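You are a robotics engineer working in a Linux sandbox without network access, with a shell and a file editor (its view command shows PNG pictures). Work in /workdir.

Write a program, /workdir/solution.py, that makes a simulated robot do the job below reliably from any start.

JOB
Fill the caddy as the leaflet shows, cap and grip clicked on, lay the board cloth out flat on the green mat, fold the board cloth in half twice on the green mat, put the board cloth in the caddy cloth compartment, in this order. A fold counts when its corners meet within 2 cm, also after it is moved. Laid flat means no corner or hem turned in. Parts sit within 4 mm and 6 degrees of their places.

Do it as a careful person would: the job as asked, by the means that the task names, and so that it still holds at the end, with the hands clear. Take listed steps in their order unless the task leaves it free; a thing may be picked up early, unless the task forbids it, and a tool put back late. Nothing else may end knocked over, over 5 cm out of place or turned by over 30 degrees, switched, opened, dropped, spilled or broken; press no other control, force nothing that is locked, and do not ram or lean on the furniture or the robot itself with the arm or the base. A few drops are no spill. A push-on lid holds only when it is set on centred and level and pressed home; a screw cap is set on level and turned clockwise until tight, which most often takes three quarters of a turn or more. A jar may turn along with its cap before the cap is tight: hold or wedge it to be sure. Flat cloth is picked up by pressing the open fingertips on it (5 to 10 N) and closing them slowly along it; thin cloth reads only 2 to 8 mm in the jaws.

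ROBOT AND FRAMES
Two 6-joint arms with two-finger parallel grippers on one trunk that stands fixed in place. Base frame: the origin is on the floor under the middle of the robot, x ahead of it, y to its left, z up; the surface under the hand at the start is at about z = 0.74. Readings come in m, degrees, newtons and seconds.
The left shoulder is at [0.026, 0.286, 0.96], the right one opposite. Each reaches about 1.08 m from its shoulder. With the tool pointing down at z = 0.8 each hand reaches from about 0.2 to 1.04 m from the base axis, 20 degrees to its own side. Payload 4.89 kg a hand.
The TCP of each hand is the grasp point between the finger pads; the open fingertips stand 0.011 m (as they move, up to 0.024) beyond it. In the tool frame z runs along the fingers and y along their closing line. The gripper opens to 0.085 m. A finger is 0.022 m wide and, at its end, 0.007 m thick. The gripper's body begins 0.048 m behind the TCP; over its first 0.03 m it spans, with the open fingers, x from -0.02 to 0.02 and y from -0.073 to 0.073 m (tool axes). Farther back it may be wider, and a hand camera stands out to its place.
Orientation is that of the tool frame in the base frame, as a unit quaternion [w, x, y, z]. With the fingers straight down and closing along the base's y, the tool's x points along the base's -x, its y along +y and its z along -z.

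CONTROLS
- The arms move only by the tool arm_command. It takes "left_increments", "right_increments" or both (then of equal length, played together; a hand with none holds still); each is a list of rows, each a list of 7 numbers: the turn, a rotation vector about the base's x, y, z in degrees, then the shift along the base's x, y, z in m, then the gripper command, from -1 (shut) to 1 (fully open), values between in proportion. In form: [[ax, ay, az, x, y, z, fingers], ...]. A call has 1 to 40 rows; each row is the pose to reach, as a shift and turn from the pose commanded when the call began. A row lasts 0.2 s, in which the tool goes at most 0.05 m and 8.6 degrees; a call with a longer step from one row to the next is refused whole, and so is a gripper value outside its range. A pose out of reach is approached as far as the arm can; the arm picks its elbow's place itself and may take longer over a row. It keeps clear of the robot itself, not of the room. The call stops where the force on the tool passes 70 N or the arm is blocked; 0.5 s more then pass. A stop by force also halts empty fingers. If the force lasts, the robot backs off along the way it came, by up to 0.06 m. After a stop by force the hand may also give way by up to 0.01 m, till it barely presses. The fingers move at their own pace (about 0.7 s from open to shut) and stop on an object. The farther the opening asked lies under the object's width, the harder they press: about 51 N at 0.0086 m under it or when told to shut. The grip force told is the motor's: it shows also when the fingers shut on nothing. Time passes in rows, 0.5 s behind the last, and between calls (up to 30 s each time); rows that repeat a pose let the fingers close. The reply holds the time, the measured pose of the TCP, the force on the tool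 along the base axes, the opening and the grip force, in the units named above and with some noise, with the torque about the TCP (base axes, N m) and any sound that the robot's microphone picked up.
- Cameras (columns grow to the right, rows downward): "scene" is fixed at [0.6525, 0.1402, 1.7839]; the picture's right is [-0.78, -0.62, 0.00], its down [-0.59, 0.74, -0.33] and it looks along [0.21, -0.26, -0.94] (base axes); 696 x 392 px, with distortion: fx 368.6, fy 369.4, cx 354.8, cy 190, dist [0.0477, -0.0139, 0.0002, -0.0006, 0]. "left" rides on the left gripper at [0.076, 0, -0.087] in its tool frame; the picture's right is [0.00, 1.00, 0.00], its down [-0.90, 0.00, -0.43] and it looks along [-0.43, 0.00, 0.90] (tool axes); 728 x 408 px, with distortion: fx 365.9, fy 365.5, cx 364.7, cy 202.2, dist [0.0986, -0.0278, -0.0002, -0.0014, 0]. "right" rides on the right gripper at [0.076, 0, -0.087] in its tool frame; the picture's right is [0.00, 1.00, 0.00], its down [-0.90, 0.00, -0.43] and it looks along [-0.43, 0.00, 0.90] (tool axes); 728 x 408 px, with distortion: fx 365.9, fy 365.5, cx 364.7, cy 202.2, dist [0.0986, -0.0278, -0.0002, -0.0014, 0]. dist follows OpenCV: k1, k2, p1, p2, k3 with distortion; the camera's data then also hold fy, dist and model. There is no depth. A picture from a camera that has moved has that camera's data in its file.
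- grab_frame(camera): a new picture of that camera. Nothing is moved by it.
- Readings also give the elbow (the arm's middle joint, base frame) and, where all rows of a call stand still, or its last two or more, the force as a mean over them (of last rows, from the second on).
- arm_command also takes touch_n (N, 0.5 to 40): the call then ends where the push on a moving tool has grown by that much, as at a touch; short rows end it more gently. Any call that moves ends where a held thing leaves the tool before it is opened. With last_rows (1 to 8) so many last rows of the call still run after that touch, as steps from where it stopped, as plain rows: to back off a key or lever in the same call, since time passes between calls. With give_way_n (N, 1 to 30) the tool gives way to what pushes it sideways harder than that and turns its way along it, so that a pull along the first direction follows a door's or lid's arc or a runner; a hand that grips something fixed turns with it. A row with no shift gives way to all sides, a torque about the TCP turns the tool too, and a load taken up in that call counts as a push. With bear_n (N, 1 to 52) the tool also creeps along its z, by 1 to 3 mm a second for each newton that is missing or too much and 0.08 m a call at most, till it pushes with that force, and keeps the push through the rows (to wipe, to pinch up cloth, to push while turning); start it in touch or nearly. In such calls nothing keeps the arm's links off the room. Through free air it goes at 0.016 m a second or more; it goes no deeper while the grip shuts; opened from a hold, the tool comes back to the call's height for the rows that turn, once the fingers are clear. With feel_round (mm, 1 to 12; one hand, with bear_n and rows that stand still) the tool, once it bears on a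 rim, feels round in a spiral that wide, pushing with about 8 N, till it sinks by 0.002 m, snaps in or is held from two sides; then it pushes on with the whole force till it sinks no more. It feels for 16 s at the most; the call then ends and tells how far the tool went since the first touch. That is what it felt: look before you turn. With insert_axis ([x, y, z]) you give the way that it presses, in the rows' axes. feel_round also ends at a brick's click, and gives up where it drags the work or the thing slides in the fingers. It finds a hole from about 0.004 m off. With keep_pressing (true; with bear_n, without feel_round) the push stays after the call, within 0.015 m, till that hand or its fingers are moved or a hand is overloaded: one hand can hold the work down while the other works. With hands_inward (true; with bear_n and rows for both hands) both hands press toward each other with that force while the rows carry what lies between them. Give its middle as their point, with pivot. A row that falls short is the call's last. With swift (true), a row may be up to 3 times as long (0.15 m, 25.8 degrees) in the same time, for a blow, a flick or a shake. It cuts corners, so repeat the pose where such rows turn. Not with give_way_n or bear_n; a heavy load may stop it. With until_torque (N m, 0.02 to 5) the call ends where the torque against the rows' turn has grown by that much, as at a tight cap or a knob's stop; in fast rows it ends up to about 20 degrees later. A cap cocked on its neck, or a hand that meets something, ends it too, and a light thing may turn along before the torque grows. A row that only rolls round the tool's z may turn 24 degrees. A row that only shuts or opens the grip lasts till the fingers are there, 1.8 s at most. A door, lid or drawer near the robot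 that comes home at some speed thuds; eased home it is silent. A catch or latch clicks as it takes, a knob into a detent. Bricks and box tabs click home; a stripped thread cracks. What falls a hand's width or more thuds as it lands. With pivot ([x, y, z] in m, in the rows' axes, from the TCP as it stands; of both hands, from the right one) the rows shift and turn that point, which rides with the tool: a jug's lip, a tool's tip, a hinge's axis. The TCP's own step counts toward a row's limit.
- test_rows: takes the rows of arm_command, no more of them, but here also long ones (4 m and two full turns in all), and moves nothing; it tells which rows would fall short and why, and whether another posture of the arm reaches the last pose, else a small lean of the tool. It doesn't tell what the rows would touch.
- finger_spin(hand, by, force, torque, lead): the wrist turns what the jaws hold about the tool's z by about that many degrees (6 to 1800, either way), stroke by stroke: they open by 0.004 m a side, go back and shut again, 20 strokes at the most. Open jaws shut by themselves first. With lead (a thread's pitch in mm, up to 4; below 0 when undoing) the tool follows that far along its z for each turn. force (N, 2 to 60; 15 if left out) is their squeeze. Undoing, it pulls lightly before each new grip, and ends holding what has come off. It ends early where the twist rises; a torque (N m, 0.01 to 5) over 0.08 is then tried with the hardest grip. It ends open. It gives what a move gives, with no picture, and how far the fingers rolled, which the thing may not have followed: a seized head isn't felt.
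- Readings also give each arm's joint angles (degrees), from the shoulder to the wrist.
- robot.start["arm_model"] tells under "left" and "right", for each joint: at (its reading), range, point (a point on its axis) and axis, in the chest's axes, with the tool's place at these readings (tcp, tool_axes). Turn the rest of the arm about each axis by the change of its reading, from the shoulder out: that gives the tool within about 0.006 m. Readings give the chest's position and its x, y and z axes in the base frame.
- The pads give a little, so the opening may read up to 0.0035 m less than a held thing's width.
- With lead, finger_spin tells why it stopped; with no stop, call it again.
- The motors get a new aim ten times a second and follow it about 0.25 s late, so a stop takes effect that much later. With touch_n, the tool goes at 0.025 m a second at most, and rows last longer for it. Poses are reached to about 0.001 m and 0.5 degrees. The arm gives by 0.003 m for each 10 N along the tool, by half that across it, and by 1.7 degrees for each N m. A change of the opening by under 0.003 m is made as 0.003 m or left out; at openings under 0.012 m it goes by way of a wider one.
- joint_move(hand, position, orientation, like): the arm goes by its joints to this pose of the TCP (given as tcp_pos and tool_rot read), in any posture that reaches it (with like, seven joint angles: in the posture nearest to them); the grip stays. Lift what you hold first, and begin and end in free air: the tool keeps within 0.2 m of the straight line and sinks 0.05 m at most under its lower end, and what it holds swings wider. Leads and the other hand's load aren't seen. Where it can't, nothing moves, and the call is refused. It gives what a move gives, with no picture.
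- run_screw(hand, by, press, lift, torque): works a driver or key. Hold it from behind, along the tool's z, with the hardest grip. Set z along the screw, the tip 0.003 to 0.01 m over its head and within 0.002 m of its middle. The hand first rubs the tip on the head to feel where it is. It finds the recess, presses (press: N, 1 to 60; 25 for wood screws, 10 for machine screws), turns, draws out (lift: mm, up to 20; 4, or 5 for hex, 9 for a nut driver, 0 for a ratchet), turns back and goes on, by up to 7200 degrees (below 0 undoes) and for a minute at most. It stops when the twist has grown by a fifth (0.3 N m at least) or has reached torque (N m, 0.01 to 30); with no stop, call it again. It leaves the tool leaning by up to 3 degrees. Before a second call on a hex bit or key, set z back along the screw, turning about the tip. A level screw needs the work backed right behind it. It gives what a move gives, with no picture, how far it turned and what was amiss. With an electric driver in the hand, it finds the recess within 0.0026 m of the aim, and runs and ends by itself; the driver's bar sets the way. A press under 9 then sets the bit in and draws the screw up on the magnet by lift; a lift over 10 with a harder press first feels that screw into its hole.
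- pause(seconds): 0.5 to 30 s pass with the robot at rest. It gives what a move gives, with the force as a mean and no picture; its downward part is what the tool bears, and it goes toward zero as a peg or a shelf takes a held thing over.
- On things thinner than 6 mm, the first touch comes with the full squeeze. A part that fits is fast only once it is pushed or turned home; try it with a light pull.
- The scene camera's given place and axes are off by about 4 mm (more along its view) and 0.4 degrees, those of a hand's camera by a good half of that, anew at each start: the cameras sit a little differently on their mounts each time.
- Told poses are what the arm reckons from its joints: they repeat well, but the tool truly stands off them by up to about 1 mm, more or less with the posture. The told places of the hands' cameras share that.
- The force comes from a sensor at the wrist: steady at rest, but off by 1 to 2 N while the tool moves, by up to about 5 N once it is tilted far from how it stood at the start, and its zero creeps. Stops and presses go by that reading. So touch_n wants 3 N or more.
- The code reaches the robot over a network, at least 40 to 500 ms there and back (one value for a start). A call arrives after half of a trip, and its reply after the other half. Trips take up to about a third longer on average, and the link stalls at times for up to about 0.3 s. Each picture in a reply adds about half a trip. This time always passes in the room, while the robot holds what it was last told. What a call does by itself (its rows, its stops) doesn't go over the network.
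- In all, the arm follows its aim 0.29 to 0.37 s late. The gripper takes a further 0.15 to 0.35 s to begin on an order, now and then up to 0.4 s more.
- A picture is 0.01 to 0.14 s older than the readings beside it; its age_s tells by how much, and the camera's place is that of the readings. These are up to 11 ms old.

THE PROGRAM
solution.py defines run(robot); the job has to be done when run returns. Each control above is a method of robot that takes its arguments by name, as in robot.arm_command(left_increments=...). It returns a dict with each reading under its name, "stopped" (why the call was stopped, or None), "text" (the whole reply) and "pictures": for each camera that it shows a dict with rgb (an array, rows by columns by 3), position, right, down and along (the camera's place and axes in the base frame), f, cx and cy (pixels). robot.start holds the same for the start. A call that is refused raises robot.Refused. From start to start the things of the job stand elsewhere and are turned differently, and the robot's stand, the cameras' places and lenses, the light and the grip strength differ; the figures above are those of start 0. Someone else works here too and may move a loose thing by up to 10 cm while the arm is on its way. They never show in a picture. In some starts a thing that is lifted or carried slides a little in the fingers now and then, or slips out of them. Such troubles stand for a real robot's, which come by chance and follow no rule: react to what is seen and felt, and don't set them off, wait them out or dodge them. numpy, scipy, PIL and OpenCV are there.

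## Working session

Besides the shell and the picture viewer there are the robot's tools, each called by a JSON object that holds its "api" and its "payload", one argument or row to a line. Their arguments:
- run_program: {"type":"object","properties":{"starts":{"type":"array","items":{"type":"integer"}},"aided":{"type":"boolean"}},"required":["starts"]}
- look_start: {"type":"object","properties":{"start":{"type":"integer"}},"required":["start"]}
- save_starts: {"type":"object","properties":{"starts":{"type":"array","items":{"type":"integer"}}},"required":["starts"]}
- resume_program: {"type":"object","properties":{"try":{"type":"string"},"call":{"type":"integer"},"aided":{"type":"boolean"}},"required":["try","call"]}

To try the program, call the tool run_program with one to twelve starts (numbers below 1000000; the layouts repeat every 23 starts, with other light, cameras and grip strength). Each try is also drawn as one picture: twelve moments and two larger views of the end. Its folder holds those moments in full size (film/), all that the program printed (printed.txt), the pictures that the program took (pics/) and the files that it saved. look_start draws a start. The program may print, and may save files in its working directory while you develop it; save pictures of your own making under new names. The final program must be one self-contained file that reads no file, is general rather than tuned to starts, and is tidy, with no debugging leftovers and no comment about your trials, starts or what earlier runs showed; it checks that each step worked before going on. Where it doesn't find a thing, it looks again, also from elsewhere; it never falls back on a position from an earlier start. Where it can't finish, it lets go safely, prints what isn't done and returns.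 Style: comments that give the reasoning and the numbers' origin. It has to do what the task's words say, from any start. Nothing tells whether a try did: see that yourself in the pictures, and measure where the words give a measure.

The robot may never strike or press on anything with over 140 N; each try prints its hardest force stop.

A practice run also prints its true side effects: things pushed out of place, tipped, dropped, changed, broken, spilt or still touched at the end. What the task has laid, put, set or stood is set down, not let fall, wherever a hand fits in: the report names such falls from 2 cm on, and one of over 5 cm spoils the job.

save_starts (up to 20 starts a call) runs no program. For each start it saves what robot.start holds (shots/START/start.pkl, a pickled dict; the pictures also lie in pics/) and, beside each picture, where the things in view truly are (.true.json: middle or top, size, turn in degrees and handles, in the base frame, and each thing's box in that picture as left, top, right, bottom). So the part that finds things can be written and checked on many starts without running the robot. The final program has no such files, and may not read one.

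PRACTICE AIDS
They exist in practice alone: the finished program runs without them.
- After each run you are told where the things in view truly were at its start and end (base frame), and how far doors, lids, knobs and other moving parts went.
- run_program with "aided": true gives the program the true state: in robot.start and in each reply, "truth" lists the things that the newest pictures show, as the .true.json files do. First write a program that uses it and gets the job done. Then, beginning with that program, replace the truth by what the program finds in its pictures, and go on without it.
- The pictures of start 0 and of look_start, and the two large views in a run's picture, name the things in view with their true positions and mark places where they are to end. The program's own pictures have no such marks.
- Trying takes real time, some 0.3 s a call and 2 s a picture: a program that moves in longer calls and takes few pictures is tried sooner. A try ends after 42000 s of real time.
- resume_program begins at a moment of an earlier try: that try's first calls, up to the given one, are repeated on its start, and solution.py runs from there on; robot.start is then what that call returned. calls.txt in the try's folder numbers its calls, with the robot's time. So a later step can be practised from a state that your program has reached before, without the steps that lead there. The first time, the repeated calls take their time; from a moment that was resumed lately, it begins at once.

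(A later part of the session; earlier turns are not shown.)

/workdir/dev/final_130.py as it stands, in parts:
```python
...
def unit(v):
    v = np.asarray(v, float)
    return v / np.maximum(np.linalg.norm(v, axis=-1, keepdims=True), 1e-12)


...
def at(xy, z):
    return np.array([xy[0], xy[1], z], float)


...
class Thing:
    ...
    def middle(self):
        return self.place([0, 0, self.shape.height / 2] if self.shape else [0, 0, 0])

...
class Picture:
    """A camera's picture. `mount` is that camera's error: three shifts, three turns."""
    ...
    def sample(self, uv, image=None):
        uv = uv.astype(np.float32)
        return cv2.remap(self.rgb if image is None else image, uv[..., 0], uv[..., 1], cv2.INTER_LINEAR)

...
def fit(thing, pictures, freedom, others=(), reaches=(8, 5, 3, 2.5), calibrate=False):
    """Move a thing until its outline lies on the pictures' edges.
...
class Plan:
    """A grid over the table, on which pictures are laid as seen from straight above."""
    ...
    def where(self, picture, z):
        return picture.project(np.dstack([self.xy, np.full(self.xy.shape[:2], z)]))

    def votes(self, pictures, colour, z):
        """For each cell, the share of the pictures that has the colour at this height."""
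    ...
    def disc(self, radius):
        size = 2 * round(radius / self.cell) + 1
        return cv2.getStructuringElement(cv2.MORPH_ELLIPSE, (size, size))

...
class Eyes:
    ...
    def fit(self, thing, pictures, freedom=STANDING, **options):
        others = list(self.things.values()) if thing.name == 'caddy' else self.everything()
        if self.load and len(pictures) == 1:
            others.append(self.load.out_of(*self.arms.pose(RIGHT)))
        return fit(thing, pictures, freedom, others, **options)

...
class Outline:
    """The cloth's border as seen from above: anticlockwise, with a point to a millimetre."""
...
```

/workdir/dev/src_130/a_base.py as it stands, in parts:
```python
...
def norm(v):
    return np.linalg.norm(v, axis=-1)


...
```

{"api": "run_program", "payload": {
  "starts": [194,195,196,197,198,199,200,201,202,203,204,205]
}}

```text
start 194: the program ran to its end; ended at 1074 s after 446 calls; force stops 0; side effects: none; picture: runs/130_start194/film.png
truly, at the start (base frame, m): kit caddy middle [0.822, -0.1, 0.76], turned -106.0 degrees; kit pen middle [0.945, -0.428, 0.812], turned -90.0 degrees; kit pen middle [0.945, -0.336, 0.812], turned -90.0 degrees; kit pen middle [0.945, -0.474, 0.812], turned -90.0 degrees; kit pen middle [0.945, -0.382, 0.812], turned -90.0 degrees; cleaner bottle middle [1.066, -0.397, 0.798], turned -2.0 degrees; eraser pad middle [0.779, -0.343, 0.751], turned 131.0 degrees; spray cap middle [0.922, -0.547, 0.755], turned 94.0 degrees; eraser grip middle [0.724, -0.5, 0.751], turned -1.0 degrees; board cloth middle [0.864, 0.332, 0.757], its own corners [[0.749, 0.325, 0.741], [0.843, 0.33, 0.741], [0.994, 0.404, 0.741], [0.862, 0.266, 0.743]], 27% lying open; green mat top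 [0.835, 0.108, 0.742], turned -90.0 degrees; caddy cloth compartment top [0.772, -0.085, 0.746], turned -106.0 degrees
truly, at the end (base frame, m): kit caddy middle [0.756, -0.293, 0.758], turned -90.0 degrees; kit pen middle [0.89, -0.211, 0.812], turned -33.0 degrees; kit pen middle [0.889, -0.247, 0.812], turned 36.0 degrees; kit pen middle [0.889, -0.283, 0.812], turned -4.0 degrees; kit pen middle [0.889, -0.319, 0.812], turned -4.0 degrees; cleaner bottle middle [0.86, -0.366, 0.803], turned 27.0 degrees; eraser pad middle [0.839, -0.258, 0.782], turned 90.0 degrees; spray cap middle [0.86, -0.366, 0.851], turned 131.0 degrees; eraser grip middle [0.839, -0.258, 0.797], turned 90.0 degrees; board cloth middle [0.703, -0.294, 0.748], its own corners [[0.636, -0.227, 0.746], [0.629, -0.23, 0.753], [0.623, -0.231, 0.75], [0.624, -0.233, 0.748]], 26% lying open; green mat top [0.835, 0.108, 0.742], turned -90.0 degrees; caddy cloth compartment top [0.704, -0.293, 0.744], turned -90.0 degrees
The cloth is folded and stowed, at attempt 2.

start 195: the program ran to its end; ended at 1618 s after 668 calls; force stops 0; side effects: none; picture: runs/130_start195/film.png
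truly, at the start (base frame, m): kit caddy middle [0.781, -0.127, 0.76], turned 167.0 degrees; kit pen middle [0.945, -0.428, 0.812], turned -90.0 degrees; kit pen middle [0.945, -0.336, 0.812], turned -90.0 degrees; kit pen middle [0.945, -0.474, 0.812], turned -90.0 degrees; kit pen middle [0.945, -0.382, 0.812], turned -90.0 degrees; cleaner bottle middle [0.87, -0.523, 0.798], turned -34.0 degrees; eraser pad middle [0.756, -0.466, 0.751], turned 89.0 degrees; spray cap middle [0.966, -0.162, 0.755], turned -58.0 degrees; eraser grip middle [1.066, -0.376, 0.751], turned -135.0 degrees; board cloth middle [0.834, 0.303, 0.76], its own corners [[0.743, 0.262, 0.743], [0.836, 0.3, 0.741], [0.885, 0.395, 0.749], [0.846, 0.228, 0.743]], 23% lying open; green mat top [0.835, 0.108, 0.742], turned -90.0 degrees; caddy cloth compartment top [0.793, -0.076, 0.746], turned 167.0 degrees
truly, at the end (base frame, m): kit caddy middle [0.756, -0.292, 0.758], turned -89.0 degrees; kit pen middle [0.889, -0.208, 0.812], turned 27.0 degrees; kit pen middle [0.889, -0.245, 0.812], turned 39.0 degrees; kit pen middle [0.889, -0.28, 0.812], turned 21.0 degrees; kit pen middle [0.89, -0.317, 0.812], turned 17.0 degrees; cleaner bottle middle [0.861, -0.365, 0.803], turned 109.0 degrees; eraser pad middle [0.836, -0.257, 0.782], turned -90.0 degrees; spray cap middle [0.861, -0.365, 0.851], turned 50.0 degrees; eraser grip middle [0.836, -0.257, 0.797], turned 90.0 degrees; board cloth middle [0.701, -0.29, 0.748], its own corners [[0.625, -0.223, 0.746], [0.627, -0.222, 0.745], [0.641, -0.218, 0.745], [0.632, -0.219, 0.751]], 28% lying open; green mat top [0.835, 0.108, 0.742], turned -90.0 degrees; caddy cloth compartment top [0.704, -0.292, 0.744], turned -89.0 degrees
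The cloth is folded and stowed, at attempt 4.

start 196: the program ran to its end; ended at 895 s after 393 calls; force stops 0; side effects: none; picture: runs/130_start196/film.png
truly, at the start (base frame, m): kit caddy middle [0.853, -0.157, 0.76], turned 156.0 degrees; kit pen middle [0.945, -0.478, 0.812], turned -90.0 degrees; kit pen middle [0.945, -0.386, 0.812], turned -90.0 degrees; kit pen middle [0.945, -0.524, 0.812], turned -90.0 degrees; kit pen middle [0.945, -0.432, 0.812], turned -90.0 degrees; cleaner bottle middle [1.102, -0.404, 0.798], turned 13.0 degrees; eraser pad middle [0.718, -0.5, 0.751], turned -18.0 degrees; spray cap middle [0.838, -0.606, 0.755], turned 59.0 degrees; eraser grip middle [0.686, -0.398, 0.751], turned -14.0 degrees; board cloth middle [0.832, 0.259, 0.759], its own corners [[0.74, 0.218, 0.743], [0.835, 0.244, 0.741], [0.939, 0.362, 0.741], [0.846, 0.171, 0.755]], 21% lying open; green mat top [0.835, 0.058, 0.742], turned -90.0 degrees; caddy cloth compartment top [0.874, -0.11, 0.746], turned 156.0 degrees
truly, at the end (base frame, m): kit caddy middle [0.755, -0.302, 0.758], turned -90.0 degrees; kit pen middle [0.89, -0.221, 0.812], turned 36.0 degrees; kit pen middle [0.89, -0.257, 0.812], turned 45.0 degrees; kit pen middle [0.889, -0.293, 0.812], turned 28.0 degrees; kit pen middle [0.889, -0.329, 0.812], turned 26.0 degrees; cleaner bottle middle [0.859, -0.376, 0.803], turned 143.0 degrees; eraser pad middle [0.837, -0.268, 0.782], turned 89.0 degrees; spray cap middle [0.859, -0.376, 0.851], turned -163.0 degrees; eraser grip middle [0.837, -0.268, 0.797], turned 89.0 degrees; board cloth middle [0.7, -0.297, 0.748], its own corners [[0.635, -0.224, 0.756], [0.627, -0.226, 0.749], [0.627, -0.23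, 0.747], [0.64, -0.225, 0.745]], 27% lying open; green mat top [0.835, 0.058, 0.742], turned -90.0 degrees; caddy cloth compartment top [0.703, -0.301, 0.744], turned -90.0 degrees
The cloth is folded and stowed, at attempt 1.

start 197: the program ran to its end; ended at 2767 s after 1060 calls; force stops 0; side effects: none; picture: runs/130_start197/film.png
truly, at the start (base frame, m): kit caddy middle [0.765, -0.077, 0.76], turned -157.0 degrees; kit pen middle [0.945, -0.428, 0.812], turned -90.0 degrees; kit pen middle [0.945, -0.336, 0.812], turned -90.0 degrees; kit pen middle [0.945, -0.474, 0.812], turned -90.0 degrees; kit pen middle [0.945, -0.382, 0.812], turned -90.0 degrees; cleaner bottle middle [0.974, -0.558, 0.798], turned 176.0 degrees; eraser pad middle [0.7, -0.323, 0.751], turned -18.0 degrees; spray cap middle [0.797, -0.525, 0.755], turned -133.0 degrees; eraser grip middle [0.837, -0.413, 0.751], turned 146.0 degrees; board cloth middle [0.836, 0.305, 0.762], its own corners [[0.749, 0.251, 0.743], [0.848, 0.287, 0.741], [0.877, 0.395, 0.743], [0.868, 0.23, 0.743]], 19% lying open; green mat top [0.835, 0.108, 0.742], turned -90.0 degrees; caddy cloth compartment top [0.744, -0.029, 0.746], turned -157.0 degrees
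truly, at the end (base frame, m): kit caddy middle [0.756, -0.292, 0.758], turned -90.0 degrees; kit pen middle [0.89, -0.21, 0.812], turned -4.0 degrees; kit pen middle [0.89, -0.246, 0.812], turned 45.0 degrees; kit pen middle [0.89, -0.282, 0.812], turned 5.0 degrees; kit pen middle [0.89, -0.317, 0.812], turned -6.0 degrees; cleaner bottle middle [0.861, -0.366, 0.803], turned -89.0 degrees; eraser pad middle [0.838, -0.257, 0.782], turned 90.0 degrees; spray cap middle [0.861, -0.366, 0.851], turned -42.0 degrees; eraser grip middle [0.838, -0.257, 0.797], turned -90.0 degrees; board cloth middle [0.705, -0.284, 0.748], its own corners [[0.631, -0.217, 0.745], [0.656, -0.211, 0.747], [0.636, -0.208, 0.751], [0.634, -0.21, 0.745]], 26% lying open; green mat top [0.835, 0.108, 0.742], turned -90.0 degrees; caddy cloth compartment top [0.704, -0.292, 0.744], turned -90.0 degrees
The cloth is folded and stowed, at attempt 5.

start 198: the program ran to its end; ended at 1050 s after 419 calls; force stops 0; side effects: none; picture: runs/130_start198/film.png
truly, at the start (base frame, m): kit caddy middle [0.879, -0.101, 0.76], turned 162.0 degrees; kit pen middle [0.945, -0.428, 0.812], turned -90.0 degrees; kit pen middle [0.945, -0.336, 0.812], turned -90.0 degrees; kit pen middle [0.945, -0.474, 0.812], turned -90.0 degrees; kit pen middle [0.945, -0.382, 0.812], turned -90.0 degrees; cleaner bottle middle [0.699, -0.504, 0.798], turned -116.0 degrees; eraser pad middle [0.641, -0.366, 0.751], turned 87.0 degrees; spray cap middle [1.026, -0.375, 0.755], turned 13.0 degrees; eraser grip middle [0.819, -0.423, 0.751], turned 100.0 degrees; board cloth middle [0.777, 0.317, 0.756], its own corners [[0.678, 0.297, 0.741], [0.766, 0.324, 0.741], [0.863, 0.415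, 0.742], [0.778, 0.241, 0.743]], 28% lying open; green mat top [0.835, 0.108, 0.742], turned -90.0 degrees; caddy cloth compartment top [0.896, -0.052, 0.746], turned 162.0 degrees
truly, at the end (base frame, m): kit caddy middle [0.753, -0.294, 0.758], turned -89.0 degrees; kit pen middle [0.885, -0.209, 0.812], turned 29.0 degrees; kit pen middle [0.886, -0.245, 0.812], turned 23.0 degrees; kit pen middle [0.886, -0.281, 0.812], turned 15.0 degrees; kit pen middle [0.887, -0.317, 0.812], turned 29.0 degrees; cleaner bottle middle [0.858, -0.365, 0.803], turned 20.0 degrees; eraser pad middle [0.833, -0.258, 0.782], turned -89.0 degrees; spray cap middle [0.858, -0.365, 0.851], turned 140.0 degrees; eraser grip middle [0.833, -0.258, 0.797], turned -89.0 degrees; board cloth middle [0.7, -0.295, 0.748], its own corners [[0.637, -0.227, 0.745], [0.627, -0.224, 0.751], [0.623, -0.226, 0.747], [0.624, -0.233, 0.745]], 26% lying open; green mat top [0.835, 0.108, 0.742], turned -90.0 degrees; caddy cloth compartment top [0.701, -0.294, 0.744], turned -89.0 degrees
The cloth is folded and stowed, at attempt 1.

start 199: the program ran to its end; ended at 2635 s after 963 calls; force stops 0; side effects: none; picture: runs/130_start199/film.png
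truly, at the start (base frame, m): kit caddy middle [0.804, -0.075, 0.76], turned -117.0 degrees; kit pen middle [0.945, -0.428, 0.812], turned -90.0 degrees; kit pen middle [0.945, -0.336, 0.812], turned -90.0 degrees; kit pen middle [0.945, -0.474, 0.812], turned -90.0 degrees; kit pen middle [0.945, -0.382, 0.812], turned -90.0 degrees; cleaner bottle middle [1.066, -0.413, 0.798], turned -94.0 degrees; eraser pad middle [0.724, -0.311, 0.751], turned 73.0 degrees; spray cap middle [0.892, -0.27, 0.755], turned 34.0 degrees; eraser grip middle [0.875, -0.367, 0.751], turned 83.0 degrees; board cloth middle [0.864, 0.303, 0.761], its own corners [[0.786, 0.222, 0.746], [0.854, 0.292, 0.741], [0.876, 0.432, 0.741], [0.848, 0.232, 0.782]], 20% lying open; green mat top [0.835, 0.108, 0.742], turned -90.0 degrees; caddy cloth compartment top [0.758, -0.052, 0.746], turned -117.0 degrees
truly, at the end (base frame, m): kit caddy middle [0.754, -0.293, 0.758], turned -90.0 degrees; kit pen middle [0.888, -0.212, 0.812], turned -17.0 degrees; kit pen middle [0.888, -0.248, 0.812], turned 37.0 degrees; kit pen middle [0.888, -0.284, 0.812], turned 0.0 degrees; kit pen middle [0.888, -0.32, 0.812], turned -8.0 degrees; cleaner bottle middle [0.857, -0.368, 0.803], turned -53.0 degrees; eraser pad middle [0.835, -0.259, 0.782], turned 90.0 degrees; spray cap middle [0.857, -0.368, 0.851], turned 68.0 degrees; eraser grip middle [0.835, -0.259, 0.797], turned 89.0 degrees; board cloth middle [0.705, -0.287, 0.749], its own corners [[0.636, -0.213, 0.748], [0.64, -0.21, 0.751], [0.648, -0.213, 0.745], [0.637, -0.219, 0.746]], 26% lying open; green mat top [0.835, 0.108, 0.742], turned -90.0 degrees; caddy cloth compartment top [0.702, -0.293, 0.744], turned -90.0 degrees
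The cloth is folded and stowed, at attempt 3.

start 200: the program ran to its end; ended at 4743 s after 1731 calls; force stops 0; side effects: none; picture: runs/130_start200/film.png
truly, at the start (base frame, m): kit caddy middle [0.861, -0.049, 0.76], turned -146.0 degrees; kit pen middle [0.945, -0.428, 0.812], turned -90.0 degrees; kit pen middle [0.945, -0.336, 0.812], turned -90.0 degrees; kit pen middle [0.945, -0.474, 0.812], turned -90.0 degrees; kit pen middle [0.945, -0.382, 0.812], turned -90.0 degrees; cleaner bottle middle [1.096, -0.428, 0.798], turned 85.0 degrees; eraser pad middle [0.708, -0.369, 0.751], turned -89.0 degrees; spray cap middle [1.03, -0.331, 0.755], turned 135.0 degrees; eraser grip middle [0.734, -0.497, 0.751], turned -98.0 degrees; board cloth middle [0.871, 0.356, 0.758], its own corners [[0.759, 0.333, 0.741], [0.866, 0.318, 0.742], [0.961, 0.454, 0.743], [0.857, 0.277, 0.741]], 26% lying open; green mat top [0.835, 0.108, 0.742], turned -90.0 degrees; caddy cloth compartment top [0.832, -0.006, 0.747], turned -146.0 degrees
truly, at the end (base frame, m): kit caddy middle [0.752, -0.293, 0.758], turned -89.0 degrees; kit pen middle [0.886, -0.21, 0.812], turned 15.0 degrees; kit pen middle [0.886, -0.246, 0.812], turned 50.0 degrees; kit pen middle [0.886, -0.282, 0.812], turned -1.0 degrees; kit pen middle [0.886, -0.318, 0.812], turned -5.0 degrees; cleaner bottle middle [0.857, -0.366, 0.803], turned 162.0 degrees; eraser pad middle [0.833, -0.258, 0.782], turned -89.0 degrees; spray cap middle [0.857, -0.366, 0.851], turned -155.0 degrees; eraser grip middle [0.833, -0.258, 0.797], turned -89.0 degrees; board cloth middle [0.699, -0.286, 0.748], its own corners [[0.64, -0.217, 0.748], [0.63, -0.215, 0.761], [0.626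, -0.214, 0.755], [0.627, -0.222, 0.751]], 26% lying open; green mat top [0.835, 0.108, 0.742], turned -90.0 degrees; caddy cloth compartment top [0.7, -0.294, 0.744], turned -89.0 degrees
The cloth is folded and stowed, at attempt 8.

start 201: the program ran to its end; ended at 989 s after 422 calls; force stops 0; side effects: none; picture: runs/130_start201/film.png
truly, at the start (base frame, m): kit caddy middle [0.802, -0.192, 0.759], turned -113.0 degrees; kit pen middle [0.945, -0.478, 0.812], turned -90.0 degrees; kit pen middle [0.945, -0.386, 0.812], turned -90.0 degrees; kit pen middle [0.945, -0.524, 0.812], turned -90.0 degrees; kit pen middle [0.945, -0.432, 0.812], turned -90.0 degrees; cleaner bottle middle [0.94, -0.602, 0.798], turned -160.0 degrees; eraser pad middle [0.636, -0.46, 0.751], turned 87.0 degrees; spray cap middle [0.831, -0.431, 0.755], turned -4.0 degrees; eraser grip middle [0.78, -0.587, 0.751], turned 138.0 degrees; board cloth middle [0.86, 0.245, 0.763], its own corners [[0.778, 0.173, 0.745], [0.845, 0.239, 0.741], [0.872, 0.368, 0.742], [0.866, 0.179, 0.743]], 19% lying open; green mat top [0.835, 0.058, 0.742], turned -90.0 degrees; caddy cloth compartment top [0.755, -0.171, 0.745], turned -113.0 degrees
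truly, at the end (base frame, m): kit caddy middle [0.755, -0.299, 0.758], turned -90.0 degrees; kit pen middle [0.889, -0.217, 0.812], turned -24.0 degrees; kit pen middle [0.889, -0.253, 0.812], turned 41.0 degrees; kit pen middle [0.889, -0.289, 0.812], turned 4.0 degrees; kit pen middle [0.889, -0.325, 0.812], turned -3.0 degrees; cleaner bottle middle [0.859, -0.373, 0.803], turned -117.0 degrees; eraser pad middle [0.837, -0.264, 0.782], turned 90.0 degrees; spray cap middle [0.859, -0.373, 0.851], turned 27.0 degrees; eraser grip middle [0.837, -0.264, 0.797], turned -90.0 degrees; board cloth middle [0.701, -0.298, 0.748], its own corners [[0.63, -0.227, 0.749], [0.638, -0.228, 0.745], [0.625, -0.235, 0.745], [0.623, -0.23, 0.746]], 27% lying open; green mat top [0.835, 0.058, 0.742], turned -90.0 degrees; caddy cloth compartment top [0.703, -0.299, 0.744], turned -90.0 degrees
The cloth is folded and stowed, at attempt 1.

start 202: the program ran to its end; ended at 540 s after 295 calls; force stops 0; side effects: none; picture: runs/130_start202/film.png
truly, at the start (base frame, m): kit caddy middle [0.794, -0.119, 0.759], turned -112.0 degrees; kit pen middle [0.945, -0.428, 0.812], turned -90.0 degrees; kit pen middle [0.945, -0.336, 0.812], turned -90.0 degrees; kit pen middle [0.945, -0.474, 0.812], turned -90.0 degrees; kit pen middle [0.945, -0.382, 0.812], turned -90.0 degrees; cleaner bottle middle [1.045, -0.321, 0.798], turned -108.0 degrees; eraser pad middle [0.74, -0.369, 0.751], turned 91.0 degrees; spray cap middle [1.022, -0.413, 0.755], turned -68.0 degrees; eraser grip middle [0.854, -0.412, 0.751], turned -12.0 degrees; board cloth middle [0.842, 0.327, 0.762], its own corners [[0.782, 0.236, 0.747], [0.821, 0.331, 0.741], [0.87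, 0.465, 0.741], [0.839, 0.269, 0.764]], 19% lying open; green mat top [0.835, 0.108, 0.742], turned -90.0 degrees; caddy cloth compartment top [0.746, -0.099, 0.746], turned -112.0 degrees
truly, at the end (base frame, m): kit caddy middle [0.771, -0.116, 0.759], turned -113.0 degrees; kit pen middle [0.945, -0.428, 0.812], turned -90.0 degrees; kit pen middle [0.945, -0.336, 0.812], turned -90.0 degrees; kit pen middle [0.945, -0.474, 0.812], turned -90.0 degrees; kit pen middle [0.945, -0.382, 0.812], turned -90.0 degrees; cleaner bottle middle [0.839, -0.225, 0.803], turned -101.0 degrees; eraser pad middle [0.861, -0.116, 0.784], turned 68.0 degrees; spray cap middle [1.008, -0.407, 0.753], turned -138.0 degrees; eraser grip middle [0.861, -0.117, 0.799], turned 68.0 degrees; board cloth middle [0.842, 0.327, 0.762], its own corners [[0.782, 0.236, 0.747], [0.821, 0.331, 0.741], [0.87, 0.465, 0.741], [0.839, 0.269, 0.764]], 19% lying open; green mat top [0.835, 0.108, 0.742], turned -90.0 degrees; caddy cloth compartment top [0.723, -0.096, 0.746], turned -113.0 degrees
Looking again, because there was no room to take the cap.
Looking again, because there was no room to take the cap.
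Looking again, because there was no room to take the cap.
Looking again, because there was no room to take the cap.
Looking again, because there was no room to take the cap.
Looking again, because there was no room to take the cap.
Looking again, because there was no room to take the cap.
Looking again, because there was no room to take the cap.
Looking again, because there was no room to take the cap.
Giving up, because the cap is not in its place. Not done: filling the caddy; spreading, folding and stowing the cloth.

start 203: the simulator could not run this start; take another

start 204: the simulator could not run this start; take another

start 205: the program ran to its end; ended at 992 s after 450 calls; force stops 0; side effects: none; picture: runs/130_start205/film.png
truly, at the start (base frame, m): kit caddy middle [0.804, -0.158, 0.759], turned -97.0 degrees; kit pen middle [0.945, -0.478, 0.812], turned -90.0 degrees; kit pen middle [0.945, -0.386, 0.812], turned -90.0 degrees; kit pen middle [0.945, -0.524, 0.812], turned -90.0 degrees; kit pen middle [0.945, -0.432, 0.812], turned -90.0 degrees; cleaner bottle middle [1.039, -0.176, 0.798], turned 113.0 degrees; eraser pad middle [0.782, -0.405, 0.751], turned 174.0 degrees; spray cap middle [0.745, -0.338, 0.755], turned -43.0 degrees; eraser grip middle [0.836, -0.644, 0.751], turned -23.0 degrees; board cloth middle [0.867, 0.278, 0.762], its own corners [[0.743, 0.261, 0.743], [0.884, 0.273, 0.741], [0.904, 0.383, 0.741], [0.884, 0.178, 0.749]], 21% lying open; green mat top [0.835, 0.058, 0.742], turned -90.0 degrees; caddy cloth compartment top [0.753, -0.151, 0.746], turned -97.0 degrees
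truly, at the end (base frame, m): kit caddy middle [0.755, -0.3, 0.758], turned -91.0 degrees; kit pen middle [0.89, -0.219, 0.812], turned -36.0 degrees; kit pen middle [0.889, -0.256, 0.812], turned 38.0 degrees; kit pen middle [0.889, -0.291, 0.812], turned 4.0 degrees; kit pen middle [0.889, -0.328, 0.812], turned 1.0 degrees; cleaner bottle middle [0.859, -0.375, 0.803], turned 118.0 degrees; eraser pad middle [0.837, -0.268, 0.782], turned -90.0 degrees; spray cap middle [0.859, -0.375, 0.851], turned -28.0 degrees; eraser grip middle [0.837, -0.268, 0.797], turned 89.0 degrees; board cloth middle [0.701, -0.294, 0.748], its own corners [[0.64, -0.221, 0.745], [0.628, -0.229, 0.745], [0.625, -0.226, 0.747], [0.632, -0.221, 0.75]], 26% lying open; green mat top [0.835, 0.058, 0.742], turned -90.0 degrees; caddy cloth compartment top [0.703, -0.3, 0.744], turned -91.0 degrees
The cloth is folded and stowed, at attempt 1.
```

```bash
cd /workdir && python3 - <<'EOF'
import numpy as np
D={194:[[0.636, -0.227, 0.746], [0.629, -0.23, 0.753], [0.623, -0.231, 0.75], [0.624, -0.233, 0.748]],
195:[[0.625, -0.223, 0.746], [0.627, -0.222, 0.745], [0.641, -0.218, 0.745], [0.632, -0.219, 0.751]],
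196:[[0.635, -0.224, 0.756], [0.627, -0.226, 0.749], [0.627, -0.23, 0.747], [0.64, -0.225, 0.745]],
197:[[0.631, -0.217, 0.745], [0.656, -0.211, 0.747], [0.636, -0.208, 0.751], [0.634, -0.21, 0.745]],
198:[[0.637, -0.227, 0.745], [0.627, -0.224, 0.751], [0.623, -0.226, 0.747], [0.624, -0.233, 0.745]],
199:[[0.636, -0.213, 0.748], [0.64, -0.21, 0.751], [0.648, -0.213, 0.745], [0.637, -0.219, 0.746]],
200:[[0.64, -0.217, 0.748], [0.63, -0.215, 0.761], [0.626, -0.214, 0.755], [0.627, -0.222, 0.751]],
201:[[0.63, -0.227, 0.749], [0.638, -0.228, 0.745], [0.625, -0.235, 0.745], [0.623, -0.23, 0.746]],
205:[[0.64, -0.221, 0.745], [0.628, -0.229, 0.745], [0.625, -0.226, 0.747], [0.632, -0.221, 0.75]]}
for k,C in D.items():
    C=np.array(C); print(k, round(1000*max(np.linalg.norm(a-b) for a in C for b in C),1))
EOF
ls runs/130_start202; ls runs/130_start202/pics | wc -l; ls runs/130_start197/pics | tail -8; ls runs | grep '^130'; cat runs/130_start202/calls.txt | awk '{printf "%s:%s:%s ", $1,$2,substr($4,1,1)}' | fold -w 4000 | head -2
```

```text
194 14.2
195 16.8
196 14.1
197 25.8
198 14.3
199 12.6
200 16.5
201 15.2
205 15.9
calls.txt
film
film.png
pics
printed.txt
solution.py
234
966_left.json
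966_left.png
979_left.json
979_left.png
981_left.json
981_left.png
998_scene.json
998_scene.png
130_start194
130_start195
130_start196
130_start197
130_start198
130_start199
130_start200
130_start201
130_start202
130_start203
130_start204
130_start205
1:2.7:a 2:5.1:a 3:5.2:g 4:8.9:a 5:13.7:a 6:13.8:g 7:16.0:a 8:16.1:g 9:18.5:a 10:18.6:g 11:20.9:a 12:21.0:g 13:27.1:a 14:28.6:a 15:28.8:g 16:31.2:a 17:31.4:g 18:33.6:a 19:33.8:g 20:37.6:a 21:37.8:g 22:41.8:a 23:42.0:g 24:49.6:a 25:49.8:g 26:52.7:a 27:54.2:a 28:56.2:a 29:58.7:a 30:60.1:a 31:61.6:a 32:63.2:a 33:65.3:a 34:65.5:g 35:69.5:a 36:69.7:g 37:71.5:a 38:71.7:g 39:72.8:a 40:74.3:a 41:76.5:a 42:78.4:a 43:81.6:a 44:81.7:g 45:83.8:a 46:84.0:g 47:85.0:a 48:86.8:a 49:87.7:a 50:89.3:a 51:91.2:a 52:91.3:g 53:97.0:a 54:97.2:g 55:98.8:a 56:99.0:g 57:100.4:a 58:103.6:a 59:103.7:g 60:107.2:a 61:107.3:g 62:110.8:a 63:110.9:g 64:115.1:a 65:115.2:g 66:117.1:a 67:117.2:g 68:118.3:a 69:119.9:a 70:122.4:a 71:124.4:a 72:127.7:a 73:127.9:g 74:130.0:a 75:130.1:g 76:131.2:a 77:132.9:a 78:150.3:a 79:151.4:a 80:153.3:a 81:155.3:a 82:157.7:a 83:159.5:a 84:159.6:g 85:166.9:a 86:167.1:g 87:168.9:a 88:169.1:g 89:170.6:a 90:172.2:a 91:175.3:a 92:177.5:a 93:179.3:a 94:179.4:g 95:181.5:a 96:181.6:g 97:182.7:a 98:184.3:a 99:193.5:a 100:194.4:a 101:196.2:a 102:198.5:a 103:198.7:g 104:205.6:a 105:206.9:a 106:207.1:g 107:208.9:a 108:209.1:g 109:210.2:a 110:211.7:a 111:213.9:a 112:216.3:a 113:217.7:a 114:218.8:a 115:225.6:a 116:225.7:g 117:229.0:a 118:229.1:g 119:232.6:a 120:232.7:g 121:236.2:a 122:236.3:g 123:238.0:a 124:238.1:g 125:241.6:a 126:241.7:g 127:245.2:a 128:245.4:g 129:250.4:a 130:250.6:g 131:252.3:a 132:254.2:a 133:258.0:a 134:258.1:g 135:261.4:a 136:261.5:g 137:265.0:a 138:265.1:g 139:268.6:a 140:268.7:g 141:270.2:a 142:270.3:g 143:273.8:a 144:273.9:g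 145:277.4:a 146:277.5:g 147:282.6:a 148:282.8:g 149:284.4:a 150:285.6:a 151:289.1:a 152:289.3:g 153:292.6:a 154:292.7:g 155:296.2:a 156:296.4:g 157:299.9:a 158:300.0:g 159:301.4:a 160:301.6:g 161:305.1:a 162:305.2:g 163:308.6:a 164:308.8:g 165:313.8:a 166:314.0:g 167:315.6:a 168:316.6:a 169:320.1:a 170:320.3:g 171:323.7:a 172:323.9:g 173:327.3:a 174:327.5:g 175:330.9:a 176:331.1:g 177:332.6:a 178:332.7:g 179:336.1:a 180:336.3:g 181:339.7:a 182:339.9:g 183:344.9:a 184:345.1:g 185:346.8:a 186:347.9:a 187:351.5:a 188:351.6:g 189:355.1:a 190:355.2:g 191:358.7:a 192:358.8:g 193:362.3:a 194:362.4:g 195:363.9:a 196:364.0:g 197:367.5:a 198:367.6:g 199:371.1:a 200:371.2:g 201:376.3:a 202:376.4:g 203:378.1:a 204:379.2:a 205:382.8:a 206:382.9:g 207:386.2:a 208:386.4:g 209:389.8:a 210:390.0:g 211:393.4:a 212:393.6:g 213:395.1:a 214:395.2:g 215:398.7:a 216:398.8:g 217:402.3:a 218:402.4:g 219:407.5:a 220:407.6:g 221:409.3:a 222:410.5:a 223:414.0:a 224:414.2:g 225:417.4:a 226:417.6:g 227:421.1:a 228:421.2:g 229:424.8:a 230:425.0:g 231:426.5:a 232:426.6:g 233:430.1:a 234:430.2:g 235:433.7:a 236:433.8:g 237:438.9:a 238:439.0:g 239:440.8:a 240:441.9:a 241:445.5:a 242:445.6:g 243:448.9:a 244:449.0:g 245:452.5:a 246:452.6:g 247:456.1:a 248:456.3:g 249:457.7:a 250:457.9:g 251:461.4:a 252:461.5:g 253:465.0:a 254:465.1:g 255:470.2:a 256:470.3:g 257:472.0:a 258:473.2:a 259:476.8:a 260:476.9:g 261:480.2:a 262:480.3:g 263:483.8:a 264:483.9:g 265:487.4:a 266:487.5:g 267:489.0:a 268:489.3:g 269:492.7:a 270:492.9:g 271:496.4:a 272:496.5:g 273:501.6:a 274:501.7:g 275:503.4:a 276:504.6:a 277:508.1:a 278:508.3:g 279:511.6:a 280:511.7:g 281:515.2:a 282:515.3:g 283:518.8:a 284:518.9:g 285:520.4:a 286:520.6:g 287:524.0:a 288:524.2:g 289:527.6:a 290:527.8:g 291:532.8:a 292:533.0:g 293:535.3:a 294:537.1:a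 295:540.0:a 
```

View /workdir/runs/130_start202/film.png

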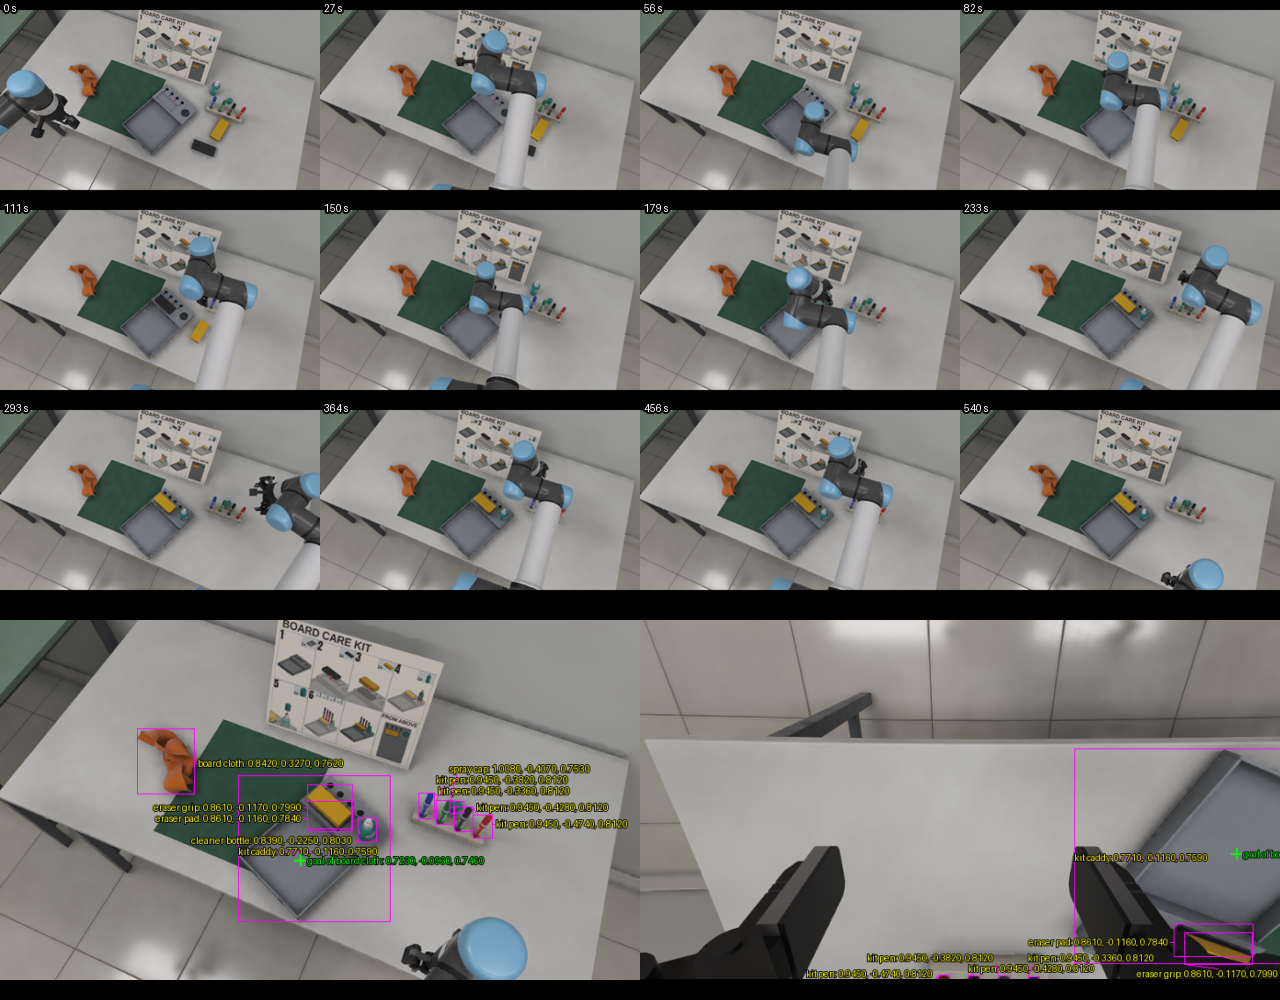

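```bash
cd /workdir && for s in 203 204 200; do echo == $s; ls -la --time-style=full-iso runs/130_start$s; ls runs/130_start$s/pics 2>/dev/null| wc -l;  ls -la --time-style=full-iso runs/130_start$s/pics | tail -2; tail -2 runs/130_start$s/calls.txt; cat runs/130_start$s/printed.txt; done; for s in 194 195 196 197 198 199 201 202 205; do stat -c '%y %n' runs/130_start$s/film.png; done; free -g; nproc
```

```text
== 203
total 292
drwxr-xr-x   4 agent agent   4096 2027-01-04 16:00:01.659538576 +0000 .
drwxr-xr-x 363 agent agent  12288 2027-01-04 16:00:02.279538602 +0000 ..
drwxr-xr-x   2 agent agent 131072 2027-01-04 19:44:59.528519462 +0000 .link
drwxr-xr-x   2 agent agent  20480 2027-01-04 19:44:28.874524836 +0000 pics
-rw-r--r--   1 agent agent      0 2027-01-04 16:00:01.490624450 +0000 printed.txt
-rw-r--r--   1 agent agent 119352 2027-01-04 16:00:01.172684072 +0000 solution.py
642
-rw-r--r-- 1 agent agent    278 1970-01-01 00:00:00.000000000 +0000 995_left.json
-rw-r--r-- 1 agent agent 365231 1970-01-01 00:00:00.000000000 +0000 995_left.png
== 204
total 284
drwxr-xr-x   4 agent agent   4096 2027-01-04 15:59:59.327538478 +0000 .
drwxr-xr-x 363 agent agent  12288 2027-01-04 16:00:02.279538602 +0000 ..
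drwxr-xr-x   2 agent agent 122880 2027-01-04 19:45:15.457863065 +0000 .link
drwxr-xr-x   2 agent agent  20480 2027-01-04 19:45:11.398935862 +0000 pics
-rw-r--r--   1 agent agent      0 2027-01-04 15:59:59.301490644 +0000 printed.txt
-rw-r--r--   1 agent agent 119352 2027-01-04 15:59:59.010144385 +0000 solution.py
586
-rw-r--r-- 1 agent agent    279 1970-01-01 00:00:00.000000000 +0000 996_scene.json
-rw-r--r-- 1 agent agent 372313 1970-01-01 00:00:00.000000000 +0000 996_scene.png
== 200
total 1480
drwxr-xr-x   4 agent agent    4096 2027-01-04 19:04:37.632005742 +0000 .
drwxr-xr-x 363 agent agent   12288 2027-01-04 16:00:02.279538602 +0000 ..
-rw-r--r--   1 agent agent   43162 1970-01-01 00:00:00.000000000 +0000 calls.txt
drwxr-xr-x   2 agent agent    4096 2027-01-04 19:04:37.492005736 +0000 film
-rw-r--r--   1 agent agent 1294403 1970-01-01 00:00:00.000000000 +0000 film.png
drwxr-xr-x   2 agent agent   20480 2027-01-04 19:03:24.470845309 +0000 pics
-rw-r--r--   1 agent agent      46 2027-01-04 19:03:24.756002668 +0000 printed.txt
-rw-r--r--   1 agent agent  119352 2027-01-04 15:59:29.958477916 +0000 solution.py
526
-rw-r--r-- 1 agent agent    278 1970-01-01 00:00:00.000000000 +0000 981_left.json
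-rw-r--r-- 1 agent agent 422267 1970-01-01 00:00:00.000000000 +0000 981_left.png
1730 4739.4 s grab_frame
1731 4742.5 s arm_command
The cloth is folded and stowed, at attempt 8.
1970-01-01 00:00:00.000000000 +0000 runs/130_start194/film.png
1970-01-01 00:00:00.000000000 +0000 runs/130_start195/film.png
1970-01-01 00:00:00.000000000 +0000 runs/130_start196/film.png
1970-01-01 00:00:00.000000000 +0000 runs/130_start197/film.png
1970-01-01 00:00:00.000000000 +0000 runs/130_start198/film.png
1970-01-01 00:00:00.000000000 +0000 runs/130_start199/film.png
1970-01-01 00:00:00.000000000 +0000 runs/130_start201/film.png
1970-01-01 00:00:00.000000000 +0000 runs/130_start202/film.png
1970-01-01 00:00:00.000000000 +0000 runs/130_start205/film.png
               total        used        free      shared  buff/cache   available
Mem:               3           0           3           0           0           3
Swap:              0           0           0
2tail: cannot open 'runs/130_start203/calls.txt' for reading: No such file or directory
tail: cannot open 'runs/130_start204/calls.txt' for reading: No such file or directory
```

```bash
cd /workdir && ls runs/130_start202/pics/*.png | sed 's/.*\///' | tr '\n' ' '; echo; cat runs/130_start197/pics/981_left.json; ls runs/130_start197/pics/*.png | sed 's/.*\///' | sort -n | tail -16 | tr '\n' ' '
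```

```text
000_left.png 000_right.png 000_scene.png 004_left.png 008_right.png 010_right.png 012_right.png 015_right.png 019_right.png 021_right.png 024_right.png 026_right.png 029_right.png 032_right.png 043_right.png 046_right.png 048_right.png 056_right.png 058_right.png 065_right.png 068_right.png 070_right.png 074_right.png 076_right.png 079_right.png 081_right.png 084_right.png 091_right.png 093_right.png 105_right.png 107_right.png 110_right.png 117_right.png 119_right.png 127_right.png 131_right.png 133_right.png 142_right.png 144_right.png 147_right.png 149_right.png 151_right.png 153_right.png 156_right.png 158_right.png 162_right.png 165_right.png 167_right.png 169_right.png 171_right.png 173_right.png 176_right.png 178_right.png 182_right.png 185_right.png 187_right.png 189_right.png 191_right.png 193_right.png 196_right.png 198_right.png 202_right.png 204_right.png 207_right.png 209_right.png 211_right.png 213_right.png 215_right.png 218_right.png 222_right.png 224_right.png 226_right.png 228_right.png 231_right.png 233_right.png 235_right.png 237_right.png 241_right.png 244_right.png 246_right.png 248_right.png 250_right.png 252_right.png 254_right.png 257_right.png 261_right.png 263_right.png 265_right.png 267_right.png 269_right.png 272_right.png 274_right.png 276_right.png 280_right.png 282_right.png 284_right.png 287_right.png 289_right.png 291_right.png 293_right.png 295_right.png 299_right.png 302_right.png 304_right.png 306_right.png 308_right.png 310_right.png 312_right.png 314_right.png 319_right.png 321_right.png 323_right.png 325_right.png 327_right.png 329_right.png 331_right.png 333_right.png 
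{"position": [0.7324, 0.1828, 1.3192], "right": [0.9965, 0.0041, 0.0833], "down": [-0.0059, -0.9928, 0.1192], "along": [0.0831, -0.1193, -0.9894], "f": 365.9, "cx": 364.7, "cy": 202.2, "fy": 365.5, "dist": [0.0986, -0.0278, -0.0002, -0.0014, 0], "model": "radial", "age_s": 0.037}1033_left.png 1039_left.png 1051_left.png 1054_left.png 1059_left.png 1080_left.png 1083_left.png 1085_left.png 1095_left.png 1097_left.png 1100_left.png 1102_left.png 1105_right.png 1121_right.png 1123_right.png 1125_right.png 
```

```bash
cd /workdir && cat > dev/un.py <<'EOF'
import sys,glob,json,re,cv2,numpy as np,importlib.util
spec=importlib.util.spec_from_file_location('S','/workdir/dev/final_130.py'); S=importlib.util.module_from_spec(spec); spec.loader.exec_module(S)
def pics(d):
    out=[]
    for f in sorted(glob.glob('/workdir/runs/%s/pics/*.json'%d),key=lambda f:int(f.split('/')[-1].split('_')[0])):
        j=json.load(open(f)); j={k:np.array(v) if isinstance(v,list) else v for k,v in j.items()}
        n,cam=f.split('/')[-1][:-5].split('_'); j.update(n=int(n),cam=cam,file=f[:-4]+'png'); out.append(j)
    return out
def load(j,mount=None):
    j=dict(j,rgb=cv2.imread(j['file'])[:,:,::-1]); hand=None
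    if j['cam']!='scene':
        A=np.stack([j['right'],j['down'],j['along']],1); T=np.stack([[0,1,0],S.unit([-0.9,0,-0.43]),S.unit([-0.43,0,0.9])],1)
        R=A@T.T; hand=(j['position']-R@S.CAMERA,R,0.085)
    return S.Picture(j,np.zeros(6) if mount is None else mount,hand)
def aim(j):
    A=np.stack([j['right'],j['down'],j['along']],1); T=np.stack([[0,1,0],S.unit([-0.9,0,-0.43]),S.unit([-0.43,0,0.9])],1)
    d=A@T.T@np.array([-np.sin(np.radians(20)),0,np.cos(np.radians(20))]); t=(0.74-j['position'][2])/d[2]
    return j['position']+t*d,t
def outline(j,mount=None,z=0.743):
    p=load(j,mount); t,_=aim(j); plan=S.Plan(t[:2]-0.3,t[:2]+0.3,0.001)
    m=cv2.morphologyEx(np.uint8(plan.votes([p],'orange',z)>0.5),cv2.MORPH_CLOSE,plan.disc(0.002))
    return S.Outline(plan,m) if m.sum()>4000 else None
def left_mount(P):
    js=[j for j in P if j['cam']=='left' and abs(aim(j)[1]-0.422)<0.006][:3]; mount=np.zeros(6); ps=[load(j,mount) for j in js]
    t=aim(js[0])[0]; mat=S.fit(S.Thing('mat',S.at(t,S.MAT_Z)),ps,S.STANDING,reaches=(12,8,5,3,2.5),calibrate=True); return mount,mat,js[-1]['n']
def top(j,mount=None,r=0.22,cell=0.002,z=0.743,c=None):
    p=load(j,mount); t=aim(j)[0] if c is None else np.array(c); plan=S.Plan(t[:2]-r,t[:2]+r-cell/2,cell)
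    return np.clip(p.sample(plan.where(p,z))[::-1,::-1,::-1]*190,0,255).astype(np.uint8).copy()
if __name__=='__main__':
  for d in sys.argv[1:]:
    P=pics(d); mount,mat,n0=left_mount(P); print('\n==',d,mount.round(4),mat.p.round(3),end='')
    for j in P:
        if j['n']<=n0 or j['cam']=='scene': continue
        t,dist=aim(j)
        if dist<0.2: print('.',end=''); continue
        if abs(j['right'][0])<0.9: print('v',end=''); continue
        o=outline(j,mount if j['cam']=='left' else None)
        if o is None: print(' -',end=''); continue
        if abs(dist-0.45)<0.006: print('\n%d:'%j['n'],end='')
        s=(1000*o.sides).round().astype(int); m=(1000*o.missing).round().astype(int)
        if abs(dist-0.42)<0.006: print(' F1(%d,%d,%d,%d m%d,%d)'%(*s,*m[2:]),end='')
        elif dist<0.37: print(' I%d'%(100*o.middle[0])+('c' if o.middle[1]<-0.2 else ''),end='')
        elif (abs(o.sides-0.293)<0.009).all(): print(' [m%d,%d,%d,%d d%.0f]'%(*m,1000*o.dent),end='')
        else: print(' %d'%(o.area*1000),end='')
EOF
time python3 dev/un.py 130_start203 130_start204 130_start200 130_start199 130_start197
```

```text
== 130_start203 [ 0.0019 -0.0008  0.0043 -0.1205 -0.0591 -0.2105] [0.835 0.109 0.742] 18
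257: 18 49 64 62 63 64 64 [m3,4,0,2 d3] F1(295,146,303,147 m6,6)... I74vv
412: 23 34 32 31 34 23 30 26 36 48 61 62 61 62 61 62 82 62 63 59 60 [m4,4,1,1 d4] [m4,4,1,1 d3] F1(294,146,301,145 m4,6).. I75vv
719: 22 33 33 33 47 62 62 63 [m5,3,3,2 d3] [m5,3,3,2 d2] F1(292,148,304,145 m9,5)
852: 43 62 63 [m3,3,1,4 d3] F1(293,145,301,146 m5,6).. I75vv
934: 22 33 38 55 59 57 58 60 62 [m5,4,1,2 d4] [m3,3,2,1 d3] F1(251,148,329,153 m7,27)
1072: 41 62 63 [m5,3,1,0 d2] F1(294,144,299,148 m3,3)..
1135: 39 51 63 63 [m3,4,1,0 d3] F1(295,146,300,146 m3,4).. I74
1231: 23 18 15 13 27 38 57 58 63 63 63 63 63 64 [m5,9,2,2 d3] [m3,3,2,2 d3] F1(294,145,299,147 m4,5).. I74vv I63 I63vvv I70cvv - - 11
1502: 23 21 37 61 61 62 60 61 [m9,5,0,1 d3] [m9,5,0,1 d3] 63 64 62 63 [m8,4,0,2 d3] [m9,4,1,2 d2] 63 64 [m5,2,2,2 d2] [m4,2,2,2 d2] F1(298,146,299,148 m3,5).. I75vv
1759: 22 38 46 68 58 59 [m5,3,0,0 d3] [m4,3,0,0 d3] F1(294,144,303,140 m6,9)
1867: 42 63 63 [m3,3,0,2 d2] F1(294,146,299,148 m4,5).. I75vv I63 I63vvv I70cvv - - 10
1998: 23 18 18 24 39 41 60 60 64 66 64 64 [m4,6,0,1 d3] [m4,4,1,1 d3] F1(292,145,299,147 m6,5).. I75vv I63 I64vvv I70cvv - - 10
2242: 23
== 130_start204 [ 0.0021  0.0015  0.0053 -0.0194 -0.2036 -0.2995] [0.836 0.108 0.742] 16
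269: 16 43 66 63 63 [m4,2,0,1 d2] [m4,2,0,2 d2] F1(293,146,299,146 m4,4).. I75vv I63 I63vvv I70cvv - - 11
453: 23 14 15 13 24 30 40 59 61 63 64 [m9,2,0,2 d4] [m3,2,0,2 d4] F1(294,142,305,147 m11,3)
615: 42 63 63 [m3,3,0,3 d3] F1(294,146,299,147 m6,5).. I74vv I63 I63vvv I70cvv - - 10
745: 23 23 20 40 39 52 59 60 61 62 83 60 61 83 60 61 83 83 60 61 83 83 32 37 37 59 60 63 64 84 60 61 84 63 65 84 60 61 84 23 27 32 41 39 35 35 39 58 33 33 33 48 37 36 48 58 59 63 64 60 60 83 83 60 61 83 83 60 61 83 83 27 39 32 36 24 34 35 27 29 35 35 25 32 35 37 37 45 28 24 23 26 30 36 62 59 60 62 64 82 82 60 61 83 83 60 61 82 83 26
== 130_start200 [ 0.0017 -0.0004  0.0022 -0.2742  0.0261 -0.0802] [0.835 0.107 0.742] 22
250: 22 26 29 35 56 61 62 [m7,3,2,1 d8] 62 63 [m3,2,2,0 d3] F1(293,145,302,145 m4,3).. I74vv
432: 23 36 58 62 63 [m3,3,1,3 d7] F1(295,147,301,146 m3,8). I74vv
547: 22 27 29 36 35 63 56 57 [m1,6,0,2 d3] [m1,7,0,1 d3] 63 63 [m3,4,1,2 d2] [m3,3,1,3 d2] F1(293,147,297,145 m2,4).. I75vv I75vv I75vv
770: 22 42 40 41 47 62 62 [m4,4,2,0 d4] [m4,3,2,1 d4] F1(292,146,300,148 m2,6)..
896: 42 42 41 65 66 [m6,1,1,1 d5] [m4,0,0,1 d4] F1(291,144,296,146 m3,4).. I74vv I63 I63vvv I70cvv - - 10
1058: 22 21 31 36 50 39 51 53 62 63 63 64 [m1,6,2,3 d4] [m1,11,1,3 d3] 62 63 63 64 [m1,6,0,3 d4] [m1,12,0,5 d3] 63 64 30 29 30 29 23 23 37 43 41 60 61 62 63 [m4,3,1,0 d3] F1(291,145,302,146 m5,4)..
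1480: 39 51 61 62 [m4,3,1,1 d4] [m3,3,1,1 d4] F1(293,146,300,146 m3,3).. I74vv I64 I64vv
1604: 16 21 21 22 26 31 54 62 63 [m6,5,2,0 d5] [m4,2,2,0 d5] F1(292,146,300,145 m4,5).. I74vv I63 I63vvv I70cvv
== 130_start199 [ 0.0003 -0.0011  0.0005  0.0852  0.0249 -0.0136] [0.661 0.364 0.742] - 16
258: 16 34 51 63 63 [m4,5,3,0 d3] [m4,3,3,0 d4] F1(297,147,300,148 m1,3).. I74vv I63 I63vvv I70cvv - - 11
436: 23 20 20 27 23 18 24 28 32 35 30 27 24 34 58 61 62 [m9,5,1,3 d5] [m7,3,1,3 d5] 63 64 63 64 64 64 [m5,3,0,2 d3] [m3,2,1,2 d3] F1(298,147,304,149 m4,6)... I75vv
830: 22 35 53 61 62 63 64 64 65 [m4,3,1,1 d3] F1(298,149,303,146 m4,5)... I74vv I64 I64vvv I70cvv
== 130_start197 [ 0.0006 -0.0011  0.0052 -0.0956  0.0079  0.0245] [0.835 0.109 0.742] 14
228: 14 48 63 82 62 63 [m5,3,0,1 d3] [m6,3,1,2 d3] F1(294,145,297,148 m4,3).. I75vv I63 I63vvv I70cvv - - 11
419: 23 22 24 40 48 62 63 [m3,3,2,0 d4] F1(294,146,299,147 m6,6).. I75vv I63 I63vvv I70cvv - - 12
609: 23 23 15 29 24 29 34 32 38 34 47 61 62 62 62 [m5,4,2,0 d4] [m3,4,2,1 d4] F1(293,148,300,140 m6,2)
853: 42 62 63 [m4,2,2,1 d4] F1(287,145,301,144 m7,7).. I75vv I63 I63vv
953: 14 21 47 45 45 48 61 61 [m4,9,1,3 d4] [m4,4,1,3 d4] F1(290,146,300,147 m4,6).. I75vv I63 I63vvv I70cvv
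real	1m2.423s
user	0m48.654s
sys	0m8.321s
```

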